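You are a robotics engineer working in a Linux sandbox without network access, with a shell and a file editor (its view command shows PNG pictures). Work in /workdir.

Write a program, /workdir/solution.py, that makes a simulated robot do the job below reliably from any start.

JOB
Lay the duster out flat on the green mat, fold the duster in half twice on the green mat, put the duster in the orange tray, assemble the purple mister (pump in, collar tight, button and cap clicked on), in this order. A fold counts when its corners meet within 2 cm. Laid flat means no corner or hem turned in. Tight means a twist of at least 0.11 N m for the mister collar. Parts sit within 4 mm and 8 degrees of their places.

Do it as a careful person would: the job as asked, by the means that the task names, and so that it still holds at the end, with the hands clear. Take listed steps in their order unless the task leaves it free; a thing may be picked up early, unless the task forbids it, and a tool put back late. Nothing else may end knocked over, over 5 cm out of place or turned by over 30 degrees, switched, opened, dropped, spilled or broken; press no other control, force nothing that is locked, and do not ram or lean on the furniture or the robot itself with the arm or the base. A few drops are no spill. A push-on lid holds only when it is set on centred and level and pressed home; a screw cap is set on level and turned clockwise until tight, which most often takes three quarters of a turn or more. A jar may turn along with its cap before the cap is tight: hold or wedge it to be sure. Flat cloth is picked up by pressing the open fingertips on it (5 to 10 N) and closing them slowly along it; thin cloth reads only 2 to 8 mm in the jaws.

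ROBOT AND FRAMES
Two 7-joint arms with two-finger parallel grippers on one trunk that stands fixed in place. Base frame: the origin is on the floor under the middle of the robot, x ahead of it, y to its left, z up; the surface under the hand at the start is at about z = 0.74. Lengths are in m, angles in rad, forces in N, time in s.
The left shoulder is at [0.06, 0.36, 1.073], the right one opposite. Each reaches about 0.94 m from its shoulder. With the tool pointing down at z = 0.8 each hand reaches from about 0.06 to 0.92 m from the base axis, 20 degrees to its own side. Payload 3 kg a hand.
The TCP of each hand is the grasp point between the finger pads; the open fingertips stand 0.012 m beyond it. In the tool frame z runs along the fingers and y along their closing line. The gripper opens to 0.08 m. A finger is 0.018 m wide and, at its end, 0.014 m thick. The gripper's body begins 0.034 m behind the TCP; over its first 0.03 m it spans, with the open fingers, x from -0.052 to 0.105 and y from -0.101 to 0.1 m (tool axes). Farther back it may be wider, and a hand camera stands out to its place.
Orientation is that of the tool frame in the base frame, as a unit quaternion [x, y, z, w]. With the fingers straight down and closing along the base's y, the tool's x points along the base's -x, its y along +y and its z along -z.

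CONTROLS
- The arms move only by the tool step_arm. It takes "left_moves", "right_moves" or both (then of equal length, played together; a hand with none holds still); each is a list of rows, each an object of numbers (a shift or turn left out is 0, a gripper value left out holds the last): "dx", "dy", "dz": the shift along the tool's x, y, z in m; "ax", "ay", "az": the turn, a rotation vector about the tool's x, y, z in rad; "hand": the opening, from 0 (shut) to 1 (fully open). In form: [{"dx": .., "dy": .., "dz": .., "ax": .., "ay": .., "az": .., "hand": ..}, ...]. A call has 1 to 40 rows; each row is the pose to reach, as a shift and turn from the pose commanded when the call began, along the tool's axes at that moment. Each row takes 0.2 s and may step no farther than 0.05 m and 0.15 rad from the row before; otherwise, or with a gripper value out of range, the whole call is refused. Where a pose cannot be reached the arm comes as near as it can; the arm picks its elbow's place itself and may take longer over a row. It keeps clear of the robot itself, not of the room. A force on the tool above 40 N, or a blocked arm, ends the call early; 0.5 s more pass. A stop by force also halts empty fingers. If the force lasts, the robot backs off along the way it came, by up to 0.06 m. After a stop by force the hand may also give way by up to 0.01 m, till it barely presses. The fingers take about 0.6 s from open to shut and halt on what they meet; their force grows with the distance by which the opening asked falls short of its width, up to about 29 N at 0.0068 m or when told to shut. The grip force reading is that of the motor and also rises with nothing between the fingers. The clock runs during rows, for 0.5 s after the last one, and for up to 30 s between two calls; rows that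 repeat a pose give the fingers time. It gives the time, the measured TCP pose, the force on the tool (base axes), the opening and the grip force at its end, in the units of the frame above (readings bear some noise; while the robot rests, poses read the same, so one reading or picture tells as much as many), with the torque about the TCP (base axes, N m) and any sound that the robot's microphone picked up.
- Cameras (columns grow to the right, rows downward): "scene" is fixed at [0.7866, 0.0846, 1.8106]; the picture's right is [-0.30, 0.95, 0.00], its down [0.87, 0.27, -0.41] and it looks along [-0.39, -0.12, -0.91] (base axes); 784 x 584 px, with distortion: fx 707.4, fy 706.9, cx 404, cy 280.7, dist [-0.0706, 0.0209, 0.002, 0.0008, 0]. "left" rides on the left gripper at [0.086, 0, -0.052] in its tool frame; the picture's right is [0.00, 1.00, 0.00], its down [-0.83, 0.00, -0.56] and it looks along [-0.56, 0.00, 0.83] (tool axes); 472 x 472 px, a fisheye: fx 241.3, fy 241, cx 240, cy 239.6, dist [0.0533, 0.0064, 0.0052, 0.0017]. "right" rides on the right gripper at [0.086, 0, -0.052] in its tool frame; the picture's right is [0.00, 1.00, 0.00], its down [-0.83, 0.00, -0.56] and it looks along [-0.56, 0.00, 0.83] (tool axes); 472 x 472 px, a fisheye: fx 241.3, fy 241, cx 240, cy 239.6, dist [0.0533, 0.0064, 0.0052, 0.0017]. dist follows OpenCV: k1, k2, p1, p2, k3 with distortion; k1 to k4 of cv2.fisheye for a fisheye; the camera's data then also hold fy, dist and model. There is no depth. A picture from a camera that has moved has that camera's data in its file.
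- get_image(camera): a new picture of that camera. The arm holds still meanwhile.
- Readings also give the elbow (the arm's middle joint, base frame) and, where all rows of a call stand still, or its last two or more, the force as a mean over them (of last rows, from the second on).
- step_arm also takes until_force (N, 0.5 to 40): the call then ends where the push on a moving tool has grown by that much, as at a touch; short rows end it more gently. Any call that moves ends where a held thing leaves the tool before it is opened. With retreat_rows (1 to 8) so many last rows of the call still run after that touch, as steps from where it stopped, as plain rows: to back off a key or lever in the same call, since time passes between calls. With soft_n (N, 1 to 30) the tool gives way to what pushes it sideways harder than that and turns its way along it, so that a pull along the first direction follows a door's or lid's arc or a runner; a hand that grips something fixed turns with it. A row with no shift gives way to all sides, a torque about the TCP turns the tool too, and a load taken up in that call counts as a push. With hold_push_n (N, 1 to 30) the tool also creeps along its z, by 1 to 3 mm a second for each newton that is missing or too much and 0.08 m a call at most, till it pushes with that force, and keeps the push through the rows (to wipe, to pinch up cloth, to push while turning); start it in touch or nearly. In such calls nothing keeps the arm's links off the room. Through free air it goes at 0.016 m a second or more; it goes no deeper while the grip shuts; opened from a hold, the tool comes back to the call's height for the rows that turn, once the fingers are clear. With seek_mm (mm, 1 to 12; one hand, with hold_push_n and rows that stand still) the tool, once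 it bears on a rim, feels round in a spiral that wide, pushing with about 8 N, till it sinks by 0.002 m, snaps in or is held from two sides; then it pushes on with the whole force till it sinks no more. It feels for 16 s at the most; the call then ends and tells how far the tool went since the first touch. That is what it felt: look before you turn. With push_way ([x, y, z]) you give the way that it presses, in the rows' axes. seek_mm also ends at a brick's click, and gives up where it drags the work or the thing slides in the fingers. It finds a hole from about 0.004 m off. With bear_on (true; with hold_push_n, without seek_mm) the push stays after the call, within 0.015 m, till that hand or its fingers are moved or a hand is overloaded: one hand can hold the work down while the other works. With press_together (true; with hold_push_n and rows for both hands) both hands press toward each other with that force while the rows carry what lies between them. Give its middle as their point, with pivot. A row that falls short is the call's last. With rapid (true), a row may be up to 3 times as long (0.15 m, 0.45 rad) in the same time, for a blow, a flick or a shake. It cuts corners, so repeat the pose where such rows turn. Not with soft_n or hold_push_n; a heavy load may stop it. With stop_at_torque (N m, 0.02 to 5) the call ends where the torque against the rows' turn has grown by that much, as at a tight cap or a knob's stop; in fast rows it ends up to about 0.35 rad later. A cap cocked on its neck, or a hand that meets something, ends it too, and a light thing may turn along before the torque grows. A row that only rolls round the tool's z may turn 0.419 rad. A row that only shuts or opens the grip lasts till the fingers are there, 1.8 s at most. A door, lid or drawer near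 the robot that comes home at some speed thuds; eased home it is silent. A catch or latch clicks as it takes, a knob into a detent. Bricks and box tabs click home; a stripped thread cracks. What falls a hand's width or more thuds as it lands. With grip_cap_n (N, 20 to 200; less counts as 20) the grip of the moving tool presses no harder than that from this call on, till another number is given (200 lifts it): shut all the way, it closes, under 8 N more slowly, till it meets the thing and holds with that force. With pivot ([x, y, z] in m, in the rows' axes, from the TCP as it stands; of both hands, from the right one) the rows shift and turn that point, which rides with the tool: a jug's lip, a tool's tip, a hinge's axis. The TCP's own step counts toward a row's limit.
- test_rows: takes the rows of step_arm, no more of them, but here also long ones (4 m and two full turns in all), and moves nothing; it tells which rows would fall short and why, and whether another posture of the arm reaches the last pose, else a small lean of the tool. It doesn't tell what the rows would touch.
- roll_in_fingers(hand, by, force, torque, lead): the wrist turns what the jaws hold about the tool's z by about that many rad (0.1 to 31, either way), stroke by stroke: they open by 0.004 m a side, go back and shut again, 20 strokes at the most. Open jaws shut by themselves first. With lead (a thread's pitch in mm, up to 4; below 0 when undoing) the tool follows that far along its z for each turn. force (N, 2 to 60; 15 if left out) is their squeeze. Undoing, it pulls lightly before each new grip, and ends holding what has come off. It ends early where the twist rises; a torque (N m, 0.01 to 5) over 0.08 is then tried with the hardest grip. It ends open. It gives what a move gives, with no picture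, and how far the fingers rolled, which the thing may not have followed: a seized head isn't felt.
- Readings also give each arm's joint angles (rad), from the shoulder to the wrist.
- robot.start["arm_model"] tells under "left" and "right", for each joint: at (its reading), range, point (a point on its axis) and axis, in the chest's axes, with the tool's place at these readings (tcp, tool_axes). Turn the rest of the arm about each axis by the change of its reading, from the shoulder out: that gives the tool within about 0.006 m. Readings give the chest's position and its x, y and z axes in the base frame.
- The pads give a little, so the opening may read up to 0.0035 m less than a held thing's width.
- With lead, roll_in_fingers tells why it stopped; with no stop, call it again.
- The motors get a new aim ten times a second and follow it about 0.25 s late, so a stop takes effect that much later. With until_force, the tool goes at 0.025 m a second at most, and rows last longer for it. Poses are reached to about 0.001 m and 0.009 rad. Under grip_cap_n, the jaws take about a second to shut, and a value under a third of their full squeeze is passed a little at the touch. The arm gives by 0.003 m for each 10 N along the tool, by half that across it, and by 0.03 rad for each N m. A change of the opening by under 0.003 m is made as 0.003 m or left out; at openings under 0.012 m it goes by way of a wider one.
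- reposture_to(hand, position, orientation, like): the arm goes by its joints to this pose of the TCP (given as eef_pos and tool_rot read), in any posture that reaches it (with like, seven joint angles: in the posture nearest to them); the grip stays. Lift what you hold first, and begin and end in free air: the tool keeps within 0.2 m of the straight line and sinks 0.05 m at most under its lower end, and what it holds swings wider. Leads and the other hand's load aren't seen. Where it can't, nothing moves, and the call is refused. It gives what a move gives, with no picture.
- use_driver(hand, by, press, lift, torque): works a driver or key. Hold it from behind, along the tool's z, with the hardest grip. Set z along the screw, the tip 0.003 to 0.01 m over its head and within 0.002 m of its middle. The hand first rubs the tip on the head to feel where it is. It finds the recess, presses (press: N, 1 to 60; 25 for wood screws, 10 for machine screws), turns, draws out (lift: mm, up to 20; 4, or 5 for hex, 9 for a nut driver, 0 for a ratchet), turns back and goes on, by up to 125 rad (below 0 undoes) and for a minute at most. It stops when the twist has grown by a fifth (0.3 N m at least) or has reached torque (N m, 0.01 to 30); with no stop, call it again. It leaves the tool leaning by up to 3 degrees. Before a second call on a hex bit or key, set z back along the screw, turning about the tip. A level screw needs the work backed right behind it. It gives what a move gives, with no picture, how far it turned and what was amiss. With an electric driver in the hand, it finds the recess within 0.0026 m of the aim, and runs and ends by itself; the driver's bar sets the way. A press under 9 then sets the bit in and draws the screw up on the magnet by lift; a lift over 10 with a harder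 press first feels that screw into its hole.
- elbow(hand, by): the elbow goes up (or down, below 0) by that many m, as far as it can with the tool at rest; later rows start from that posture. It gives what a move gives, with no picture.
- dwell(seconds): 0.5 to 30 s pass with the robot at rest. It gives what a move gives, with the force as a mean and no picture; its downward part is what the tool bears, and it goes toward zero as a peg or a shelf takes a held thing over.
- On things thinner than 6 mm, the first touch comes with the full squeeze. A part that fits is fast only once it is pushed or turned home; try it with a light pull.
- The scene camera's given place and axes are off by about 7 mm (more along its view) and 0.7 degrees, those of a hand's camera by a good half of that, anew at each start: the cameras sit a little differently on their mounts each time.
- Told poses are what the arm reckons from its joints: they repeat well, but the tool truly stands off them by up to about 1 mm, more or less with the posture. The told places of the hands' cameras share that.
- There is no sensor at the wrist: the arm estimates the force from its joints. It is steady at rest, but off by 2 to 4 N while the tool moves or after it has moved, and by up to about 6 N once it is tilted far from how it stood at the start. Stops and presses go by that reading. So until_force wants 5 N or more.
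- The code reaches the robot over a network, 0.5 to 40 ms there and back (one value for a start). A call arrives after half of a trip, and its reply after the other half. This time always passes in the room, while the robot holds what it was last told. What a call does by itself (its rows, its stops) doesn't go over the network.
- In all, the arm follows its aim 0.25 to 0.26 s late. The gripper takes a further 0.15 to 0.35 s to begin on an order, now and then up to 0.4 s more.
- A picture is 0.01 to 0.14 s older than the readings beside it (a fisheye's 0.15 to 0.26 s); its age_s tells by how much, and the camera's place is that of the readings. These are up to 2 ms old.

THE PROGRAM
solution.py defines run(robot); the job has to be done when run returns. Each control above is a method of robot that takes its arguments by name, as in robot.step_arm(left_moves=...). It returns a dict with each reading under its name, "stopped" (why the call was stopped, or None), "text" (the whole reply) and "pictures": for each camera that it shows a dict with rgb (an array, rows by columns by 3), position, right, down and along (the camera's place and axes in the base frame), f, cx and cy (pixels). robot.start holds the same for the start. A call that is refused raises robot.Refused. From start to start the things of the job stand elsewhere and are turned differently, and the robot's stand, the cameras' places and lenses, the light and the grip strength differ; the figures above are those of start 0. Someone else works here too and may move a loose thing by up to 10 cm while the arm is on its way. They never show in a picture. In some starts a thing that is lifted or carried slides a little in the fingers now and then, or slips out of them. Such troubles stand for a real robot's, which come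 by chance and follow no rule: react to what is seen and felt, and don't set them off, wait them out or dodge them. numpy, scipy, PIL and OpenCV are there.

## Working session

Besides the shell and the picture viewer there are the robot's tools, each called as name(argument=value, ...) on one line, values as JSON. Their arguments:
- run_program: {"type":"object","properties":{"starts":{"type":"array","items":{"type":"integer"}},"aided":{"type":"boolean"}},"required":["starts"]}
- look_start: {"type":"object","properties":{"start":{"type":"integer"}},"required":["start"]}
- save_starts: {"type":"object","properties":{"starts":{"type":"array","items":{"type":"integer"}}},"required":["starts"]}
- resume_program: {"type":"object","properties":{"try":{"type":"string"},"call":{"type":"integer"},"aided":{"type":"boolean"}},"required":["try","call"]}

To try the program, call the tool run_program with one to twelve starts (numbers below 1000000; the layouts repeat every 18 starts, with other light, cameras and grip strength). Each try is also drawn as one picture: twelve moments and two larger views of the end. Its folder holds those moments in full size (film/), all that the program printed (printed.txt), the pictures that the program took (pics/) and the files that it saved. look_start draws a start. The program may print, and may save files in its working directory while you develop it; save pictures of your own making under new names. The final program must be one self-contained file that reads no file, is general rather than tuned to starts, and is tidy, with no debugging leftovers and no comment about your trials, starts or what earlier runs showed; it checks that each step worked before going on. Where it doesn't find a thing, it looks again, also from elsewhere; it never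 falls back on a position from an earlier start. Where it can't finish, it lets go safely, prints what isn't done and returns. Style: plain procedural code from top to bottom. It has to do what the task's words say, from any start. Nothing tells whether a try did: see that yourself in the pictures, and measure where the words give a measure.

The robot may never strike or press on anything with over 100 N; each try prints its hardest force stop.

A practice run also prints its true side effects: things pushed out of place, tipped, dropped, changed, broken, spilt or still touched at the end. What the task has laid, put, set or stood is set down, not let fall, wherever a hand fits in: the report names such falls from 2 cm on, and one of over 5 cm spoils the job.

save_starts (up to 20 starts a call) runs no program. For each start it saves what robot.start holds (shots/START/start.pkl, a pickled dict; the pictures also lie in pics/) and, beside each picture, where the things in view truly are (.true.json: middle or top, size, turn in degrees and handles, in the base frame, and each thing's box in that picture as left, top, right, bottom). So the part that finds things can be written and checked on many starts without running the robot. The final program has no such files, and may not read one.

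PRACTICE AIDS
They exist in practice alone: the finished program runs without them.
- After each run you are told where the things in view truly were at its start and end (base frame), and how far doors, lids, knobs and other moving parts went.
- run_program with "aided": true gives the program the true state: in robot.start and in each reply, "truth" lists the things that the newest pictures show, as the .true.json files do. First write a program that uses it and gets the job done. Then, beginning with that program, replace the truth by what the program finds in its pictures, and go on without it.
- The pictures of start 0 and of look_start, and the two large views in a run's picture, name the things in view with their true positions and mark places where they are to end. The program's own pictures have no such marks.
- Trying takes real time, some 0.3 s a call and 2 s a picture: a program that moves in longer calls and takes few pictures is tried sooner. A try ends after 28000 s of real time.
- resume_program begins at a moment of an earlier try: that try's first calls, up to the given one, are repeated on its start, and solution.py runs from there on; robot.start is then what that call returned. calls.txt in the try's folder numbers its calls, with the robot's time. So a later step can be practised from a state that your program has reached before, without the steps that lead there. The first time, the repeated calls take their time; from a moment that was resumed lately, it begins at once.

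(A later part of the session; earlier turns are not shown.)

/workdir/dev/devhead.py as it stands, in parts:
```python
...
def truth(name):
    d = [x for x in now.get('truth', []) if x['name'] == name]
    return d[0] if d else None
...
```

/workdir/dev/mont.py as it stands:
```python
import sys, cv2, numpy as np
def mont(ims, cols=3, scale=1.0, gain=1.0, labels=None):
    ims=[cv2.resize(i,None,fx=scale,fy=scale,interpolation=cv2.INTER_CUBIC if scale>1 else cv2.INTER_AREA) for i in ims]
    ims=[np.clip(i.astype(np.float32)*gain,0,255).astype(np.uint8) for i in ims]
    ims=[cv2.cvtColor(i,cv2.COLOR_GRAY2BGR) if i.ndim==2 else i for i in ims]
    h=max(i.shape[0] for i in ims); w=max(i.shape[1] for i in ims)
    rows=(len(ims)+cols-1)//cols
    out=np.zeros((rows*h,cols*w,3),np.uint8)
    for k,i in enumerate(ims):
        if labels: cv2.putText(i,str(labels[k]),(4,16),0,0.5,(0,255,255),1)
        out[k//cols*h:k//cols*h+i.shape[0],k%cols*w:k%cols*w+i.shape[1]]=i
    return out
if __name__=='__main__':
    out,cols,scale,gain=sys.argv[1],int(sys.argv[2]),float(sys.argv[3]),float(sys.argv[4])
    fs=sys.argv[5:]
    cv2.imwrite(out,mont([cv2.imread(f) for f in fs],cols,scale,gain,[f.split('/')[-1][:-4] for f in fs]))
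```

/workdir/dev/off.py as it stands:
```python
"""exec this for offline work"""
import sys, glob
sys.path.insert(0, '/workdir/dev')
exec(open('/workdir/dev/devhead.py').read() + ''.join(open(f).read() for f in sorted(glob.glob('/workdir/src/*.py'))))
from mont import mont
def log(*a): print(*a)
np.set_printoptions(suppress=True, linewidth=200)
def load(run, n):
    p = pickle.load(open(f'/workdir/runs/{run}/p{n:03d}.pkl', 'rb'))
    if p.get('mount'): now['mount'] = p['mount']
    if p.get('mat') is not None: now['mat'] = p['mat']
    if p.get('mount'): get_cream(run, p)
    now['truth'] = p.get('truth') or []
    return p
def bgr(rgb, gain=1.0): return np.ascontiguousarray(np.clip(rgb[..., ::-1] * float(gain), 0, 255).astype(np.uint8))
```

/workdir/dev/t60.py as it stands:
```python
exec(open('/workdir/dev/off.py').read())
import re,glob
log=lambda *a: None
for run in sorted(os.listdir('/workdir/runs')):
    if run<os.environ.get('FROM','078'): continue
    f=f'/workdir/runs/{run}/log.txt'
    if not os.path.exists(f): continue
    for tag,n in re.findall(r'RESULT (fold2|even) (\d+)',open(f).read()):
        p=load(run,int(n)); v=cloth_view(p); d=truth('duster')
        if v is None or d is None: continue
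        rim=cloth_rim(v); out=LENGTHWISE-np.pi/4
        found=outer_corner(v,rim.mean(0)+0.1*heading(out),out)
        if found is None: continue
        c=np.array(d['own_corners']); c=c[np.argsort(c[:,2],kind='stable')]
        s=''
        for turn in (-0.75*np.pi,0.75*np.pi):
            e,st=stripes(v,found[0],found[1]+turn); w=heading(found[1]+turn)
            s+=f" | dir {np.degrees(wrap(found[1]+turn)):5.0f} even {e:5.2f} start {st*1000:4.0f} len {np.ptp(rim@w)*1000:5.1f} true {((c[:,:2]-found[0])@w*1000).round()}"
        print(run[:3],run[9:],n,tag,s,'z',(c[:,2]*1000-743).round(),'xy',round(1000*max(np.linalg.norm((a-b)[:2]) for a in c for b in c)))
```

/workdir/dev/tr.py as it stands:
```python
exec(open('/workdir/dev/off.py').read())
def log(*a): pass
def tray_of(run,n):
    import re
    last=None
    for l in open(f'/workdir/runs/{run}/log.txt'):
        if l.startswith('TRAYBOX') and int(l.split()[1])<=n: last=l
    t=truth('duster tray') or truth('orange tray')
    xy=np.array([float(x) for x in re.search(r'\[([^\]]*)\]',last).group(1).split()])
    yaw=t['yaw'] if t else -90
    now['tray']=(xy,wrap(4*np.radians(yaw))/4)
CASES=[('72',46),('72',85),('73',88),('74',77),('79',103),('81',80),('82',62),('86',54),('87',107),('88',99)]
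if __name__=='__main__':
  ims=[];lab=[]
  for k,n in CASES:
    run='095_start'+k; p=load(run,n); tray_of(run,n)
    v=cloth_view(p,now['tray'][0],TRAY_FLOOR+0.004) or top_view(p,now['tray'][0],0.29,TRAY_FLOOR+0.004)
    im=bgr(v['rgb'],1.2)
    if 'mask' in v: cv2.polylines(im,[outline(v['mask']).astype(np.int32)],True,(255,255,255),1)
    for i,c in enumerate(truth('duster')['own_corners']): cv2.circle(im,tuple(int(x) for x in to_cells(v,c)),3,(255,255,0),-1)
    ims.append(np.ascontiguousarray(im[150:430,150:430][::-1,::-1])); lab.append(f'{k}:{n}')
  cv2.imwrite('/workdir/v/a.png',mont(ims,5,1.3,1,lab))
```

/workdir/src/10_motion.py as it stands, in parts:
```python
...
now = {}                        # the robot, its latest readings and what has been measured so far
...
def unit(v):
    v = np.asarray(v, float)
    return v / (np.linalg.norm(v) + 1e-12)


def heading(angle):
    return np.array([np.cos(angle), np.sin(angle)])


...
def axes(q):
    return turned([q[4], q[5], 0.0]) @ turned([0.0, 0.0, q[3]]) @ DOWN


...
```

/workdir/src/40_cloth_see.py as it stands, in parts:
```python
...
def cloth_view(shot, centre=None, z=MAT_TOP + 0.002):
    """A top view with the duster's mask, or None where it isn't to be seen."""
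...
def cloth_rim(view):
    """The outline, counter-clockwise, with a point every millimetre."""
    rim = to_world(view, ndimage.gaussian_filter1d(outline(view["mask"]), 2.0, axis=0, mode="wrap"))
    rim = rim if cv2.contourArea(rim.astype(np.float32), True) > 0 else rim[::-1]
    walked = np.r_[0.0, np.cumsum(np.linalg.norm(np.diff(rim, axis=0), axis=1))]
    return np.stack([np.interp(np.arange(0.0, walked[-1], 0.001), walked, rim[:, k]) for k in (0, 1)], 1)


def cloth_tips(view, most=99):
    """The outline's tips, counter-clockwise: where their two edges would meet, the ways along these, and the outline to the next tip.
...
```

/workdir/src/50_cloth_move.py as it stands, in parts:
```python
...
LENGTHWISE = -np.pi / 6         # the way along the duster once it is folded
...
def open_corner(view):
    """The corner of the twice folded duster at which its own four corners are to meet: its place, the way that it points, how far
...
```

View /workdir/v/a.png

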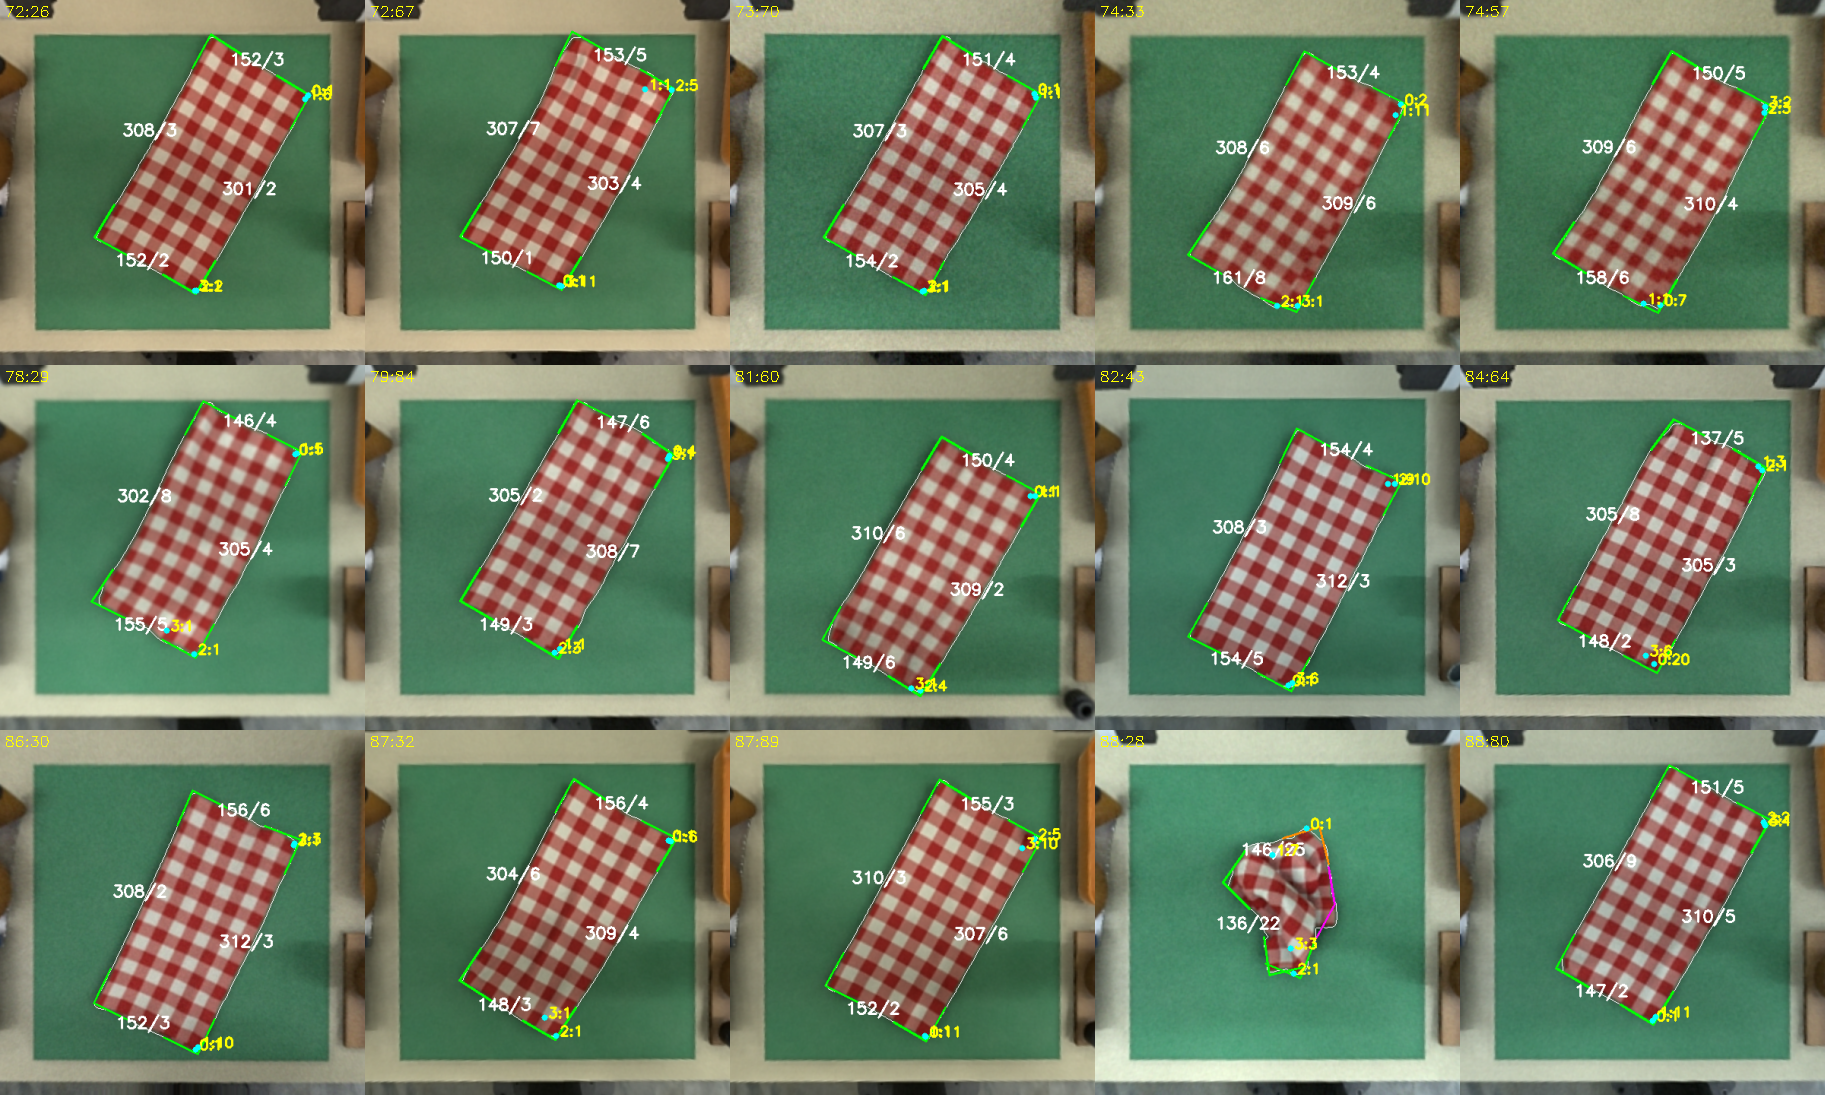

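```bash
cd /workdir; cat > dev/f1.py <<'EOF'
exec(open('/workdir/dev/off.py').read())
import re
def log(*a): pass
for d in sorted(glob.glob('/workdir/runs/09[05]_start*')):
    run=os.path.basename(d); L=open(d+'/log.txt').read().split('\n')
    flat=None
    for i,l in enumerate(L):
        if l.startswith('RESULT flat'): flat=int(l.split()[2])
        if l.startswith('RESULT fold1'):
            n=int(l.split()[2]); p=load(run,flat); c0=np.array(truth('duster')['own_corners']); lo=truth('duster')['lies_open']; v=cloth_view(p)
            tips=cloth_tips(v,4); m=c0.mean(0)
            load(run,n); c1=np.array(truth('duster')['own_corners'])
            s=''
            drawn=[x for x in L[:i] if x.startswith('STROKES drag')]
            for name,sx,sy in (('far-L',1,1),('near-L',-1,1),('far-R',1,-1),('near-R',-1,-1)):
                k=np.argmax((c0-m)[:,0]*sx+(c0-m)[:,1]*sy); t=min(tips,key=lambda t:np.linalg.norm(t['at']-c0[k,:2]))
                s+=f" {name} z{c0[k,2]*1000-743:3.0f} b{t['blunt']*1000:3.0f} ->z{c1[k,2]*1000-743:3.0f}"
                if sx==1: a=c1[k]
                else: dd=(a-c1[k])[:2]; s+=f" [bot-top fwd {dd@heading(LENGTHWISE+np.pi/2)*1000:4.0f} along {dd@heading(LENGTHWISE)*1000:4.0f}] |"
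            print(run[4:],flat,lo,'cx%4.0f'%((m[0]-now['mat'][0])*1000),s)
EOF
python3 dev/f1.py; grep -B3 -A26 "^RESULT flat" runs/095_start88/log.txt | head -34 | cut -c1-260
```

```text
start40 38 0.98 cx  16  far-L z  4 b  2 ->z  1 near-L z  5 b  3 ->z  7 [bot-top fwd    2 along   -5] | far-R z  8 b  3 ->z  1 near-R z  1 b  4 ->z  2 [bot-top fwd    2 along   -1] |
start42 61 1.0 cx -26  far-L z 12 b  2 ->z  1 near-L z  6 b  0 ->z  9 [bot-top fwd  -12 along    7] | far-R z  6 b  2 ->z  2 near-R z  1 b  5 ->z  2 [bot-top fwd    2 along    7] |
start43 61 0.98 cx -23  far-L z  3 b  4 ->z  1 near-L z  1 b  2 ->z  3 [bot-top fwd   -2 along   -2] | far-R z  2 b  5 ->z  1 near-R z 10 b  4 ->z 11 [bot-top fwd   -4 along    2] |
start51 23 1.0 cx -27  far-L z  5 b  3 ->z  1 near-L z  1 b  2 ->z  1 [bot-top fwd    1 along   -2] | far-R z  1 b  4 ->z  1 near-R z  1 b  5 ->z  2 [bot-top fwd    2 along    1] |
start72 23 0.96 cx  17  far-L z  2 b  4 ->z  1 near-L z  1 b  3 ->z  2 [bot-top fwd    2 along   -1] | far-R z  3 b  3 ->z  1 near-R z  2 b  4 ->z  6 [bot-top fwd   -1 along    6] |
start72 64 0.96 cx  17  far-L z  5 b  5 ->z  1 near-L z  7 b  3 ->z 11 [bot-top fwd    3 along   -1] | far-R z  5 b  3 ->z  1 near-R z  9 b  1 ->z  5 [bot-top fwd   31 along  -17] |
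start73 67 0.98 cx -22  far-L z  1 b  5 ->z  1 near-L z  1 b  4 ->z  1 [bot-top fwd    1 along   -2] | far-R z  2 b  3 ->z  1 near-R z  1 b  4 ->z  1 [bot-top fwd    4 along    3] |
start74 30 0.99 cx  27  far-L z  2 b  4 ->z  1 near-L z  1 b  3 ->z  1 [bot-top fwd  -23 along   13] | far-R z  3 b  6 ->z  2 near-R z  6 b  3 ->z 11 [bot-top fwd    1 along   16] |
start74 54 1.0 cx -21  far-L z  1 b  7 ->z  7 near-L z  1 b  5 ->z  1 [bot-top fwd  -20 along    9] | far-R z  6 b  4 ->z  2 near-R z  1 b  3 ->z  3 [bot-top fwd    3 along    7] |
start78 26 0.98 cx  14  far-L z  7 b  5 ->z  1 near-L z  1 b  4 ->z  1 [bot-top fwd   47 along    9] | far-R z  1 b  5 ->z  1 near-R z  4 b  4 ->z  5 [bot-top fwd    1 along   -2] |
start79 81 0.98 cx  20  far-L z  4 b  5 ->z  3 near-L z  1 b  5 ->z  1 [bot-top fwd    4 along   -8] | far-R z  7 b  2 ->z  1 near-R z  1 b  2 ->z  4 [bot-top fwd   -0 along   -4] |
start81 57 0.99 cx  13  far-L z  5 b  3 ->z  1 near-L z  4 b  4 ->z  4 [bot-top fwd   12 along   -3] | far-R z  1 b  2 ->z  1 near-R z  1 b  3 ->z  1 [bot-top fwd    5 along   -3] |
start82 40 0.99 cx  22  far-L z  1 b  7 ->z  1 near-L z  5 b  3 ->z  6 [bot-top fwd    3 along   -5] | far-R z  1 b  4 ->z  9 near-R z  1 b  4 ->z 10 [bot-top fwd    8 along   -4] |
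start84 61 0.99 cx -21  far-L z  1 b  7 ->z  6 near-L z  3 b  2 ->z 20 [bot-top fwd   15 along    4] | far-R z  3 b  2 ->z  1 near-R z  3 b  3 ->z  3 [bot-top fwd   -7 along   -2] |
start86 27 0.99 cx  25  far-L z  1 b  5 ->z  1 near-L z  9 b  3 ->z 10 [bot-top fwd    1 along   -4] | far-R z  1 b  4 ->z  1 near-R z  1 b  9 ->z  3 [bot-top fwd   -0 along   -2] |
start87 29 0.98 cx -24  far-L z  6 b  3 ->z  1 near-L z  1 b  4 ->z  1 [bot-top fwd   25 along   13] | far-R z  1 b  3 ->z  1 near-R z  4 b  4 ->z  6 [bot-top fwd    3 along   -1] |
start87 86 0.98 cx -18  far-L z  6 b  3 ->z  1 near-L z  3 b  2 ->z 11 [bot-top fwd    1 along    0] | far-R z  1 b  4 ->z  5 near-R z  8 b 10 ->z 10 [bot-top fwd   -8 along   18] |
start88 27 1.0 cx  -0  far-L z  6 b  2 ->z  3 near-L z  1 b  3 ->z  1 [bot-top fwd   20 along   27] | far-R z  3 b  4 ->z  1 near-R z  1 b  6 ->z  7 [bot-top fwd  -21 along   53] |
start88 77 1.0 cx -20  far-L z  3 b  4 ->z  1 near-L z  8 b  4 ->z 11 [bot-top fwd    1 along   -6] | far-R z  1 b  4 ->z  1 near-R z  1 b  4 ->z  2 [bot-top fwd   -4 along   -2] |
#182 image left -> p027
LOOK 27 flat? call 182 t 255.2 1.015 [(304, 4), (304, 3), (302, 1), (302, 3)] {'name': 'duster', 'centre': [0.525, 0.123, 0.744], 'corners': [[0.367, -0.011, 0.744], [0.66, -0.036, 0.746], [0.684, 0.26, 0.749], [0.388, 0.281, 0.744]], 'top_z': 0.749, 'own_corn
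STROKES drag 0.002 {'left': (array([ 0.67,  0.25,  0.76, -1.64,  0.1 , -0.01]), array([0.016, 0.019])), 'right': (array([ 0.65, -0.03,  0.76,  1.5 , -0.1 ,  0.01]), array([0.037, 0.011]))}
RESULT flat 27 call 182 t 255.2 1.0
#183 t=258.3 (4s) reposture_to n0 {'hand': 'left', 'position': [0.5348711275819739, 0.25752927224647565, 0.98], 'like': [0.23955043854945238, -0.05232981567644866, -0.0009377503571919468, 2.382715271628737, -0.133623918863942, 0.8322672911606499, -1.3134354760
#184 t=260.6 (2s) reposture_to n0 {'hand': 'right', 'position': [0.5155488517302864, -0.009431060728796226, 0.98], 'like': [0.6741609190071791, 0.21381339943372565, 0.0006473091662558328, 2.021979603654451, -0.08868156370275479, 0.9757142881159429, -0.77125473
#185 t=261.9 (2s)  n4  L [0.5348, 0.2585, 0.7971] [-1.65, 0.1, -0.01] F[-0.4, 1.7, -0.3] w0.0449 J[0.3, 0.4, -0.0, 2.4, -0.2, 0.4, -1.2] R [0.5155, -0.0096, 0.7969] [1.5, -0.1, 0.01] F[-0.3, 0.3, 0.4] w0.0452 J[0.7, 0.6, 0.0, 2.1, -0.1, 0.6, -0.7] | stops so f
#186 t=262.6 (1s)  n1  L [0.5357, 0.2571, 0.7702] [-1.65, 0.1, -0.01] F[-2.2, 0.8, 1.5] w0.0449 J[0.3, 0.4, -0.1, 2.4, -0.2, 0.3, -1.2] R [0.516, -0.0082, 0.7694] [1.49, -0.1, 0.01] F[-0.5, -0.3, 1.4] w0.0452 J[0.7, 0.6, 0.0, 2.0, -0.1, 0.6, -0.7] | stops so f
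#187 t=264.1 (6s)  n5  L [0.5347, 0.2576, 0.7574] [-1.64, 0.1, -0.01] F[0.3, 1.6, 3.6] w0.0449 J[0.3, 0.5, -0.1, 2.4, -0.3, 0.3, -1.2] R [0.5158, -0.0095, 0.7574] [1.49, -0.1, 0.0] F[-2.3, 0.9, 5.0] w0.0455 J[0.7, 0.6, 0.0, 2.0, -0.2, 0.5, -0.7] | stops so far
#188 t=269.6 (25s)  n1  L [0.5342, 0.2568, 0.7574] [-1.64, 0.1, -0.01] F[-1.7, 0.5, 7.5] w0.0043 J[0.3, 0.5, -0.1, 2.4, -0.2, 0.3, -1.2] R [0.5157, -0.0096, 0.7574] [1.5, -0.1, 0.0] F[-2.0, -0.3, 5.2] w0.007 J[0.7, 0.6, 0.0, 2.0, -0.2, 0.5, -0.7] | stops so fa
PINCH -0.002 [('left', 0.7574, 0.0043, 7.5), ('right', 0.7574, 0.007, 5.2)]
#189 t=270.9 (9s)  n4  L [0.5354, 0.2554, 0.9122] [-1.64, 0.1, -0.0] F[-1.1, 1.5, -1.6] w0.0029 J[0.2, 0.1, 0.0, 2.4, -0.2, 0.7, -1.3] R [0.5164, -0.007, 0.9136] [1.5, -0.1, 0.01] F[0.2, 0.7, 0.6] w0.0 J[0.6, 0.3, 0.0, 2.1, -0.1, 0.8, -0.7] | stops so far: 9, 
#190 t=272.2 (5s)  n4 {'until_force': 5} L [0.5367, 0.2675, 0.9126] [-1.64, 0.1, -0.0] F[0.2, 0.6, -1.9] w0.0029 J[0.2, 0.1, 0.0, 2.4, -0.2, 0.7, -1.3] R [0.5151, -0.0189, 0.9138] [1.5, -0.1, 0.01] F[0.0, 0.9, 2.1] w0.0 J[0.6, 0.3, 0.0, 2.1, -0.1, 0.8, -0.8] |
TAUT 0.2631 0.2872 [0.2, 0.6, -1.9] [0.0, 0.9, 2.1] 0.0029 0.0
#191 t=274.6 (12s)  n9  L [0.3693, 0.0739, 0.8907] [-0.53, 0.05, 0.08] F[0.7, 1.1, -0.1] w0.0029 J[0.4, -0.0, 0.3, 2.6, 0.0, 0.6, 0.2] R [0.6175, -0.0689, 0.8908] [2.62, -0.05, -0.08] F[0.1, 0.5, -0.2] w0.0 J[0.4, 0.4, 0.1, 2.0, -0.2, 0.7, -2.0] | stops so far
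READY None 0.0029 0.0 {'name': 'duster', 'centre': [0.432, 0.086, 0.775], 'corners': [[0.335, 0.076, 0.761], [0.357, 0.033, 0.746], [0.522, 0.023, 0.756], [0.585, 0.139, 0.745]], 'top_z': 0.888, 'own_corners': [[0.585, 0.139, 0.745], [0.414, 0.07, 0.744], [0.3
#192 t=275.7 (4s)  n3  L [0.3693, 0.0739, 0.8908] [-0.53, 0.05, 0.08] F[0.5, 1.1, -0.2] w0.0029 J[0.4, -0.0, 0.3, 2.6, 0.0, 0.6, 0.2] R [0.6174, -0.069, 0.8908] [2.62, -0.05, -0.08] F[0.0, 0.5, -0.1] w0.0 J[0.4, 0.4, 0.1, 2.0, -0.2, 0.7, -2.0] | stops so far: 
#193 t=276.8 (4s)  n1  R [0.6174, -0.0689, 0.8908] [2.62, -0.05, -0.08] F[0.0, 0.6, -0.1] w0.04 J[0.4, 0.4, 0.1, 2.0, -0.2, 0.7, -2.0] | stops so far: 9, the hardest at 40 N
#194 t=277.7 (3s)  n2  R [0.6169, -0.0697, 0.9707] [2.62, -0.05, -0.08] F[0.4, 0.4, 0.3] w0.04 J[0.4, 0.3, 0.1, 1.9, -0.2, 0.9, -2.0] | stops so far: 9, the hardest at 40 N
#195 t=279.0 (5s)  n1  R [0.6177, -0.0691, 0.9708] [2.62, -0.05, -0.08] F[-0.3, -0.7, 1.1] w0.0 J[0.4, 0.3, 0.1, 1.9, -0.2, 0.9, -2.0] | stops so far: 9, the hardest at 40 N
#196 t=280.3 (5s)  n1  R [0.6177, -0.0691, 0.9708] [2.62, -0.05, -0.08] F[-0.3, -0.7, 1.0] w0.04 J[0.4, 0.3, 0.1, 1.9, -0.2, 0.9, -2.0] | stops so far: 9, the hardest at 40 N
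#197 t=281.3 (4s)  n2  R [0.6181, -0.0695, 1.0798] [2.62, -0.05, -0.08] F[-1.2, -0.2, 0.0] w0.04 J[0.4, 0.2, 0.1, 1.8, -0.1, 1.1, -2.1] | stops so far: 9, the hardest at 40 N
#198 t=285.0 (14s) reposture_to n0 {'hand': 'right', 'position': [0.4, -0.30101477725525916, 1.08], 'like': [0.17485848454385, -0.6521615147075636, -0.0029224697705297147, 2.658320203602482, -0.0018827181733771787, 1.1352244325239786, 0.1733858190307291], 'ori
#199 t=285.7 (4s)  n1  R [0.4007, -0.3015, 1.0801] [-0.01, -0.0, -0.0] F[-0.5, 1.2, -0.7] w0.04 J[0.2, -0.7, 0.0, 2.7, 0.0, 1.1, 0.2] | stops so far: 9, the hardest at 40 N
#200 t=290.0 (20s)  n19  L [0.4652, 0.119, 0.78] [-1.2, 0.0, 0.0] F[-0.9, 2.9, 0.5] w0.0029 J[0.4, 0.4, 0.1, 2.5, -0.1, 0.3, -0.6] | stops so far: 9, the hardest at 40 N
#201 t=291.3 (5s)  n1  L [0.4653, 0.1193, 0.7798] [-1.2, 0.0, 0.0] F[-0.7, 2.7, -0.1] w0.04 J[0.4, 0.4, 0.1, 2.5, -0.1, 0.3, -0.6] | stops so far: 9, the hardest at 40 N
#202 t=292.2 (3s)  n2  L [0.465, 0.1194, 0.86] [-1.2, 0.0, 0.0] F[1.6, 1.8, -0.7] w0.04 J[0.4, 0.2, 0.2, 2.5, -0.1, 0.5, -0.6] | stops so far: 9, the hardest at 40 N
#203 t=293.4 (1s)  n1  L [0.465, 0.1194, 0.86] [-1.2, 0.0, 0.0] F[1.3, 1.7, -0.4] w0.0 J[0.4, 0.2, 0.2, 2.5, -0.1, 0.5, -0.6] | stops so far: 9, the hardest at 40 N
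#204 t=294.5 (1s)  n1  L [0.465, 0.1194, 0.8601] [-1.2, 0.0, 0.0] F[1.3, 1.7, -0.2] w0.04 J[0.4, 0.2, 0.2, 2.5, -0.1, 0.5, -0.6] | stops so far: 9, the hardest at 40 N
#205 t=295.2 (1s)  n1  R [0.4003, -0.3011, 1.0802] [0.0, 0.0, 0.0] F[-2.1, 0.9, 0.6] w0.04 J[0.2, -0.6, 0.0, 2.7, 0.0, 1.1, 0.2] | stops so far: 9, the hardest at 40 N
--
#631 t=969.8 (1s)  n2  L [0.5839, 0.1192, 1.0579] [0.0, 0.0, 0.4] F[0.0, 0.9, -0.6] w0.08 J[0.4, 0.3, -0.0, 1.6, 0.2, 1.6, 0.3] | stops so far: 21, the hardest at 40 N
#632 image left -> p077
LOOK 77 flat? call 632 t 969.8 1.016 [(299, 2), (303, 2), (304, 2), (305, 3)] {'name': 'duster', 'centre': [0.505, 0.132, 0.745], 'corners': [[0.355, 0.275, 0.751], [0.362, -0.02, 0.744], [0.655, -0.013, 0.744], [0.65, 0.283, 0.746]], 'top_z': 0.751, 'own_corn
```

```bash
cd /workdir; cat > dev/f2.py <<'EOF'
exec(open('/workdir/dev/off.py').read())
import re
for d in sorted(glob.glob('/workdir/runs/09[05]_start*')):
    run=os.path.basename(d); L=open(d+'/log.txt').read().split('\n')
    for i,l in enumerate(L):
        if l.startswith('RESULT flat'):
            load(run,int(l.split()[2])); c0=np.array(truth('duster')['own_corners']); m=c0.mean(0)
            ks=[np.argmax((c0-m)[:,0]*sx+(c0-m)[:,1]*sy) for sx,sy in ((1,1),(-1,1),(1,-1),(-1,-1))]
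            s=''
            for j in range(i,i+40):
                if L[j].startswith('PINCH'): s+=' P'+str(re.findall(r"0\.7\d+, ([\d.]+), ",L[j]))
                if L[j].startswith('TAUT'): s+=' T'+' '.join(L[j].split()[1:3])
                if L[j].startswith(('READY','LAID')):
                    t=eval(L[j][L[j].index('{'):]); c=np.array(t['own_corners'])[ks]
                    H=np.array([eval(x) for x in re.findall(r'[LR] (\[[^\]]*\])',L[j-1])])
                    s+=f" | {L[j][:4]} fwd {((c-H.mean(0))[:,:2]@heading(LENGTHWISE+np.pi/2)*1000).round()} z {(c[:,2]*1000-743).round()}"
                if L[j].startswith('RESULT fold1'): s+=' '+L[j][-18:]; break
            print(run[9:],re.sub(r' +',' ',s).replace('. ',' ').replace('.]',']'))
EOF
python3 dev/f2.py
```

```text
40  P['0.0026', '0.0026'] T0.2624 0.272 | READ fwd [ -4 -10 7 2] z [1 2 3 2] | LAID fwd [-133 -135 -132 -133] z [1 7 1 2] True [8 2 2 8]
42  P['0.0', '0.0021'] P['0.0078'] T0.2643 0.2764 | READ fwd [ 7 -14 4 -5] z [ 2 13 1 4] | LAID fwd [-134 -123 -135 -137] z [1 9 2 2] [ 7 16 16 7]
43  P['0.0024', '0.0026'] T0.261 0.2736 | READ fwd [ 3 -0 -1 -13] z [2 4 2 5] | LAID fwd [-133 -131 -125 -119] z [ 1 3 1 12] [11 11 4 4]
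51  P['0.0024', '0.0024'] T0.2634 0.2744 | READ fwd [ -4 -18 13 -4] z [1 1 3 2] | LAID fwd [-135 -136 -132 -133] z [1 2 1 1] True [2 2 2 2]
72  P['0.0026', '0.0029'] T0.2535 0.2746 | READ fwd [ -6 -15 6 -13] z [1 1 1 1] | LAID fwd [-135 -136 -135 -134] z [1 2 1 6] True [8 8 2 2]
72  P['0.0026', '0.0045'] T0.2616 0.27 | READ fwd [ 2 -11 17 -13] z [ 2 2 16 5] | LAID fwd [-131 -134 -100 -131] z [ 1 11 1 4] [10 35 35 10]
73  P['0.002', '0.0023'] T0.2631 0.2749 | READ fwd [ 7 5 18 12] z [2 3 5 9] | LAID fwd [-133 -134 -130 -134] z [1 1 1 1] True [5 5 2 2]
74  P['0.0024', '0.0023'] T0.2626 0.2744 | READ fwd [-18 -5 8 -11] z [ 1 13 1 3] | LAID fwd [-142 -119 -128 -130] z [ 1 1 2 11] [18 18 27 27]
74  P['0.0025', '0.0023'] T0.2661 0.2739 | READ fwd [-16 -3 7 5] z [ 4 15 5 5] | LAID fwd [-140 -120 -129 -133] z [7 1 1 2] [23 23 8 8]
78  P['0.0026', '0.0026'] T0.2607 0.2682 | READ fwd [ 32 -10 2 -22] z [21 4 6 17] | LAID fwd [ -87 -133 -118 -119] z [1 1 1 6] [ 5 5 48 48]
79  P['0.0023', '0.0023'] T0.2636 0.2733 | READ fwd [ 7 -6 1 -4] z [3 4 1 1] | LAID fwd [-127 -131 -129 -127] z [3 1 1 4] True [5 9 9 5]
81  P['0.0026', '0.0024'] T0.265 0.2716 | READ fwd [14 -6 8 7] z [14 6 1 2] | LAID fwd [-118 -131 -127 -132] z [1 5 1 1] [ 6 6 13 13]
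82  P['0.0027', '0.0021'] T0.2638 0.2754 | READ fwd [ 7 -1 -6 -7] z [3 2 6 3] | LAID fwd [-131 -133 -112 -119] z [ 1 6 9 11] True [8 9 9 8]
84  P['0.0024', '0.0032'] T0.2603 0.2707 | READ fwd [-16 -28 -0 -17] z [19 5 1 14] | LAID fwd [-115 -130 -125 -118] z [ 6 20 1 5] [21 7 7 21]
86  P['0.0024', '0.0041'] T0.2662 0.2752 | READ fwd [10 -6 10 -2] z [1 3 1 5] | LAID fwd [-131 -132 -110 -110] z [ 1 10 1 2] [10 10 3 3]
87  P['0.0032', '0.0021'] T0.2643 0.2746 | READ fwd [10 -3 13 2] z [14 5 1 1] | LAID fwd [-106 -130 -131 -134] z [1 1 1 6] [ 6 6 28 28]
87  P['0.0021', '0.0022'] T0.2645 0.2751 | READ fwd [10 1 -4 -8] z [ 1 1 4 12] | LAID fwd [-134 -135 -129 -122] z [ 1 11 5 10] [10 10 21 21]
88  P['0.0043', '0.007'] T0.2631 0.2872 | READ fwd [ -9 -14 164 19] z [3 6 2 1] [57 57 33 33]
88  P['0.0', '0.0026'] P['0.0'] P['0.0026'] T0.2652 0.2785 | READ fwd [ -3 -26 -11 -12] z [5 8 3 4] | LAID fwd [-132 -133 -131 -130] z [ 1 11 1 2]
```

```bash
cd /workdir; cat > dev/f3.py <<'EOF'
exec(open('/workdir/dev/off.py').read())
import re
for d in sorted(glob.glob('/workdir/runs/09[05]_start*')):
    run=os.path.basename(d); L=open(d+'/log.txt').read().split('\n')
    for i,l in enumerate(L):
        if l.startswith('RESULT flat'):
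            load(run,int(l.split()[2])); c0=np.array(truth('duster')['own_corners']); m=c0.mean(0)
            ks=[np.argmax((c0-m)[:,0]*sx+(c0-m)[:,1]*sy) for sx,sy in ((1,1),(-1,1),(1,-1),(-1,-1))]
            c0=c0[ks]; s=''; first=True
            for j in range(i,i+40):
                if L[j].startswith('PINCH') and first:
                    first=False
                    for jj in (j-2,j-1):
                      for h,a,b in (('L',0,1),('R',2,3)):
                        g=re.search(h+r' (\[[^\]]*\]) (\[[^\]]*\]) F(\[[^\]]*\])',L[jj])
                        if not g: continue
                        q=np.r_[eval(g.group(1)),eval(g.group(2))]; e=unit((c0[a]-c0[b])[:2]); tip=q[:3]+axes(q)[:,2]*0.012
                        s+=f" {h} off {((tip-(c0[a]+c0[b])/2)[:2]@e*1000):5.1f} " + (f"len {np.linalg.norm(c0[a]-c0[b])*1000:.0f} roll {axes(q)[2,1]*np.sign(axes(q)[0,1]):5.2f} F{eval(g.group(3))[0]:4.0f},{eval(g.group(3))[2]:3.0f}" if jj==j-1 else '')
                if L[j].startswith('LAID'):
                    t=eval(L[j][L[j].index('{'):]); c=np.array(t['own_corners'])[ks]; f=c[:,:2]@heading(LENGTHWISE+np.pi/2)*1000
                    s+=f" -> L {f[0]-f[1]:4.0f} R {f[2]-f[3]:4.0f}"
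                if L[j].startswith('RESULT fold1'): break
            print(run[9:],s)
EOF
python3 dev/f3.py
```

```text
40  L off  -0.3  R off  -0.9  L off  -0.8 len 294 roll  0.00 F   0,  2 R off  -1.1 len 296 roll -0.00 F  -2,  4 -> L    2 R    1
42  L off  -1.1  R off  -2.5  L off  -1.3 len 293 roll  0.00 F  -3,  6 R off  -2.2 len 295 roll  0.01 F   2,  9 -> L  -11 R    2
43  L off  -1.5  R off  -3.3  L off  -1.4 len 295 roll  0.00 F  -2,  0 R off  -3.3 len 289 roll  0.01 F  -0, -0 -> L   -2 R   -6
51  L off  -0.1  R off   0.2  L off   0.4 len 297 roll  0.01 F   2,  5 R off   0.5 len 293 roll  0.01 F  -2,  8 -> L    1 R    1
72  L off  -0.1  R off   1.1  L off  -0.0 len 292 roll -0.00 F  -5, 12 R off   2.7 len 291 roll  0.00 F   1,  8 -> L    1 R   -1
72  L off   0.8  R off   1.4  L off   0.4 len 294 roll -0.00 F   1,  7 R off   1.5 len 293 roll  0.01 F  -0,  7 -> L    3 R   31
73  L off   0.1  R off  -0.1  L off  -0.1 len 292 roll  0.00 F  -9, 21 R off   0.8 len 296 roll  0.01 F  -1,  6 -> L    1 R    4
74  L off  -5.8  R off  -2.2  L off  -5.5 len 293 roll  0.00 F  -2,  4 R off  -1.1 len 293 roll -0.00 F   2,  3 -> L  -23 R    2
74  L off  -1.7  R off  -0.9  L off  -2.6 len 292 roll  0.01 F  -0,  4 R off  -1.0 len 293 roll  0.00 F  -0,  4 -> L  -20 R    4
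78  L off   1.5  R off   0.7  L off   1.5 len 295 roll  0.00 F   0,  2 R off   0.9 len 296 roll -0.00 F   0,  2 -> L   46 R    1
79  L off   0.1  R off  -0.4  L off   1.1 len 295 roll  0.00 F   1,  3 R off   0.6 len 296 roll  0.01 F   1,  7 -> L    4 R   -2
81  L off   0.9  R off   0.1  L off   1.4 len 294 roll  0.01 F  -2,  5 R off   0.1 len 298 roll -0.01 F  -0,  4 -> L   12 R    5
82  L off   0.8  R off   1.3  L off   1.3 len 294 roll  0.01 F  -1,  5 R off   0.8 len 295 roll -0.01 F  -1,  4 -> L    2 R    7
84  L off  -0.0  R off  -3.1  L off  -0.5 len 291 roll  0.00 F -12, 25 R off  -2.8 len 297 roll -0.00 F  -0,  7 -> L   16 R   -7
86  L off   0.7  R off  -1.1  L off   0.7 len 294 roll  0.01 F  -1,  6 R off  -1.5 len 293 roll  0.00 F  -2,  5 -> L    1 R    0
87  L off   0.7  R off   0.7  L off   0.6 len 295 roll  0.00 F  -0,  5 R off   0.8 len 296 roll -0.00 F  -0,  8 -> L   24 R    3
87  L off   2.1  R off  -5.6  L off   2.6 len 295 roll  0.00 F   0,  6 R off  -4.7 len 282 roll -0.00 F   0,  8 -> L    1 R   -6
88  L off  -0.3  R off   1.2  L off  -0.8 len 297 roll  0.00 F  -2,  8 R off   1.1 len 294 roll  0.01 F  -2,  5
88  R off   0.7  L off  -1.1 len 295 roll  0.00 F  -0,  4 R off   0.7 len 293 roll -0.00 F  -0, 10 -> L    1 R   -1
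```

```bash
cd /workdir; cat > dev/f4.py <<'EOF'
exec(open('/workdir/dev/tr.py').read().split("if __name__")[0])
for k,n,res in (('72',38,'tuck'),('72',78,'tuck'),('73',81,'tuck'),('74',69,'clean'),('79',95,'clean'),('81',72,'tuck'),('82',54,'tuck'),('87',100,'tuck'),('88',91,'clean'),('86',41,'lost'),('87',43,'rej'),('78',40,'rej')):
    run='095_start'+k; load(run,9); tray_of(run,n+1); v=cloth_view(load(run,n)); c=open_corner(v); mid,turn=now['tray']
    R=np.array([heading(turn),heading(turn+np.pi/2)]); rim=cloth_rim(v)
    nr=rim[np.argmax(rim@heading(c['way']-np.pi/2))]; fl=rim[np.argmax(rim@heading(c['way']+np.pi/2))]; ce=rim[np.argmin(rim@heading(c['way']))]
    f=lambda p:(R@(p-mid)*1000).round()
    print(k,n,res,'gap %.1f'%(c['gap']*1000),'turn %.0f'%np.degrees(turn),'way-turn %.0f'%np.degrees(c['way']-turn),'tip',f(c['at']),'nearR',f(nr),'farL',f(fl),'centre',f(ce),'on mat',((c['at']-now['mat'][:2])*1000).round())
EOF
python3 dev/f4.py; FROM=095 python3 dev/t60.py | grep ^095 | cut -c1-200; TIPS=1 python3 dev/tops.py 6 0.62 095_start72:38,78 095_start73:81 095_start74:69 095_start79:95 095_start81:72 095_start82:54 095_start87:100 095_start88:91 095_start86:41 095_start87:43 095_start78:40 >/dev/null
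```

```text
72 38 tuck gap 17.2 turn -4 way-turn -71 tip [ -7. 159.] nearR [-144.  226.] farL [ 54. 301.] centre [-82. 366.] on mat [ 119. -175.]
72 78 tuck gap 12.2 turn -4 way-turn -70 tip [ -4. 165.] nearR [-137.  229.] farL [ 54. 308.] centre [-73. 366.] on mat [ 122. -170.]
73 81 tuck gap 15.6 turn 3 way-turn -77 tip [-15. 162.] nearR [-142.  245.] farL [ 67. 290.] centre [-62. 372.] on mat [ 116. -170.]
74 69 clean gap 24.5 turn -2 way-turn -71 tip [-51. 165.] nearR [-196.  234.] farL [  6. 317.] centre [-130.  373.] on mat [ 106. -175.]
79 95 clean gap 25.8 turn 9 way-turn -86 tip [  7. 146.] nearR [-114.  246.] farL [ 93. 264.] centre [-17. 365.] on mat [ 138. -181.]
81 72 tuck gap 22.8 turn 9 way-turn -82 tip [-45. 166.] nearR [-164.  261.] farL [ 50. 291.] centre [-71. 382.] on mat [  70. -172.]
82 54 tuck gap 17.2 turn -1 way-turn -69 tip [-32. 186.] nearR [-171.  251.] farL [ 32. 324.] centre [-106.  390.] on mat [  88. -161.]
87 100 tuck gap 7.8 turn 0 way-turn -73 tip [ -5. 150.] nearR [-141.  224.] farL [ 64. 288.] centre [-69. 357.] on mat [ 103. -169.]
88 91 clean gap 19.9 turn 4 way-turn -83 tip [ -5. 153.] nearR [-128.  246.] farL [ 79. 293.] centre [-37. 371.] on mat [ 116. -181.]
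86 41 lost gap 27.3 turn 0 way-turn -68 tip [  7. 174.] nearR [-144.  240.] farL [ 59. 317.] centre [-77. 377.] on mat [ 120. -162.]
87 43 rej gap inf turn 0 way-turn -77 tip [-12. 146.] nearR [-142.  229.] farL [ 60. 286.] centre [-59. 354.] on mat [  97. -173.]
78 40 rej gap inf turn -3 way-turn -68 tip [-20. 166.] nearR [-161.  227.] farL [ 27. 311.] centre [-98. 365.] on mat [ 136. -163.]
095 72 37 fold2  | dir   150 even  0.14 start  -15 len 164.1 true [ 2.  9. 25. 31.] | dir    60 even  0.78 start    4 len 158.8 true [5. 7. 3. 5.] z [ 1.  5. 14. 17.] xy 29
095 72 38 even  | dir   150 even  0.66 start   13 len 160.7 true [ 9.  5. 18. 21.] | dir    60 even  0.71 start    4 len 159.8 true [ 5. 10.  3.  5.] z [ 1.  5. 13. 16.] xy 16
095 72 78 fold2  | dir   151 even  0.68 start    5 len 154.8 true [18.  4. 14. 11.] | dir    61 even  0.73 start    8 len 158.3 true [37.  4.  2.  9.] z [ 1.  4.  6. 17.] xy 36
095 73 81 fold2  | dir   151 even  0.54 start   11 len 158.7 true [ 4.  8. 19. 21.] | dir    61 even  0.74 start    3 len 157.4 true [8. 5. 5. 6.] z [ 1.  2. 13. 16.] xy 17
095 74 68 fold2  | dir   152 even  0.10 start  -16 len 162.5 true [17.  7. 26.  7.] | dir    62 even  0.75 start    0 len 170.2 true [ 8. 10.  5. 33.] z [ 3.  3.  9. 15.] xy 34
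095 74 69 even  | dir   152 even  0.54 start   15 len 164.0 true [13. 18. 19.  7.] | dir    62 even  0.71 start    1 len 168.8 true [10.  8.  6. 34.] z [ 1.  3.  9. 14.] xy 31
095 78 40 fold2  | dir   154 even -1.79 start   -1 len 163.0 true [ 19.  17. 127.  12.] | dir    64 even -0.14 start    2 len 157.8 true [  6.   5. 137.   3.] z [ 1.  3. 15. 16.] xy 177
095 79 95 fold2  | dir   148 even  0.70 start   -1 len 165.9 true [29. 26. 11. 21.] | dir    58 even  0.60 start    5 len 160.7 true [ 6.  7. 10.  6.] z [ 1.  2.  6. 14.] xy 18
095 81 71 fold2  | dir   152 even  0.39 start   10 len 164.2 true [ 9.  5.  9. 24.] | dir    62 even  0.40 start   12 len 159.3 true [12.  8.  7. 18.] z [ 1.  1.  7. 19.] xy 22
095 81 72 even  | dir   152 even  0.76 start    6 len 161.7 true [10.  6. 10. 17.] | dir    62 even  0.43 start   13 len 159.8 true [13.  9.  8. 17.] z [ 1.  1.  6. 17.] xy 14
095 82 54 fold2  | dir   155 even  0.64 start    9 len 162.1 true [10.  6.  6. 19.] | dir    65 even  0.72 start    5 len 158.3 true [8. 4. 9. 8.] z [ 2.  3.  7. 18.] xy 13
095 86 41 fold2  | dir   157 even  0.76 start    2 len 166.6 true [ 5. 17. 35. 22.] | dir    67 even  0.81 start    4 len 160.6 true [7. 9. 2. 6.] z [ 1.  1.  1. 19.] xy 30
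095 87 43 fold2  | dir   148 even -0.01 start    8 len 159.4 true [10.  8. 13. 24.] | dir    58 even  0.32 start   13 len 164.8 true [10.  9.  3. 22.] z [ 1.  4. 16. 19.] xy 22
095 87 100 fold2  | dir   152 even  0.81 start    3 len 158.3 true [ 9. 21.  9. 15.] | dir    62 even  0.83 start    3 len 158.2 true [ 4. 15.  5.  5.] z [ 5.  5. 10. 19.] xy 17
095 88 91 fold2  | dir   146 even  0.59 start    5 len 161.9 true [10. 12. 11. 11.] | dir    56 even  0.70 start    5 len 168.1 true [11. 14. 19. 10.] z [1. 1. 2. 6.] xy 9
```

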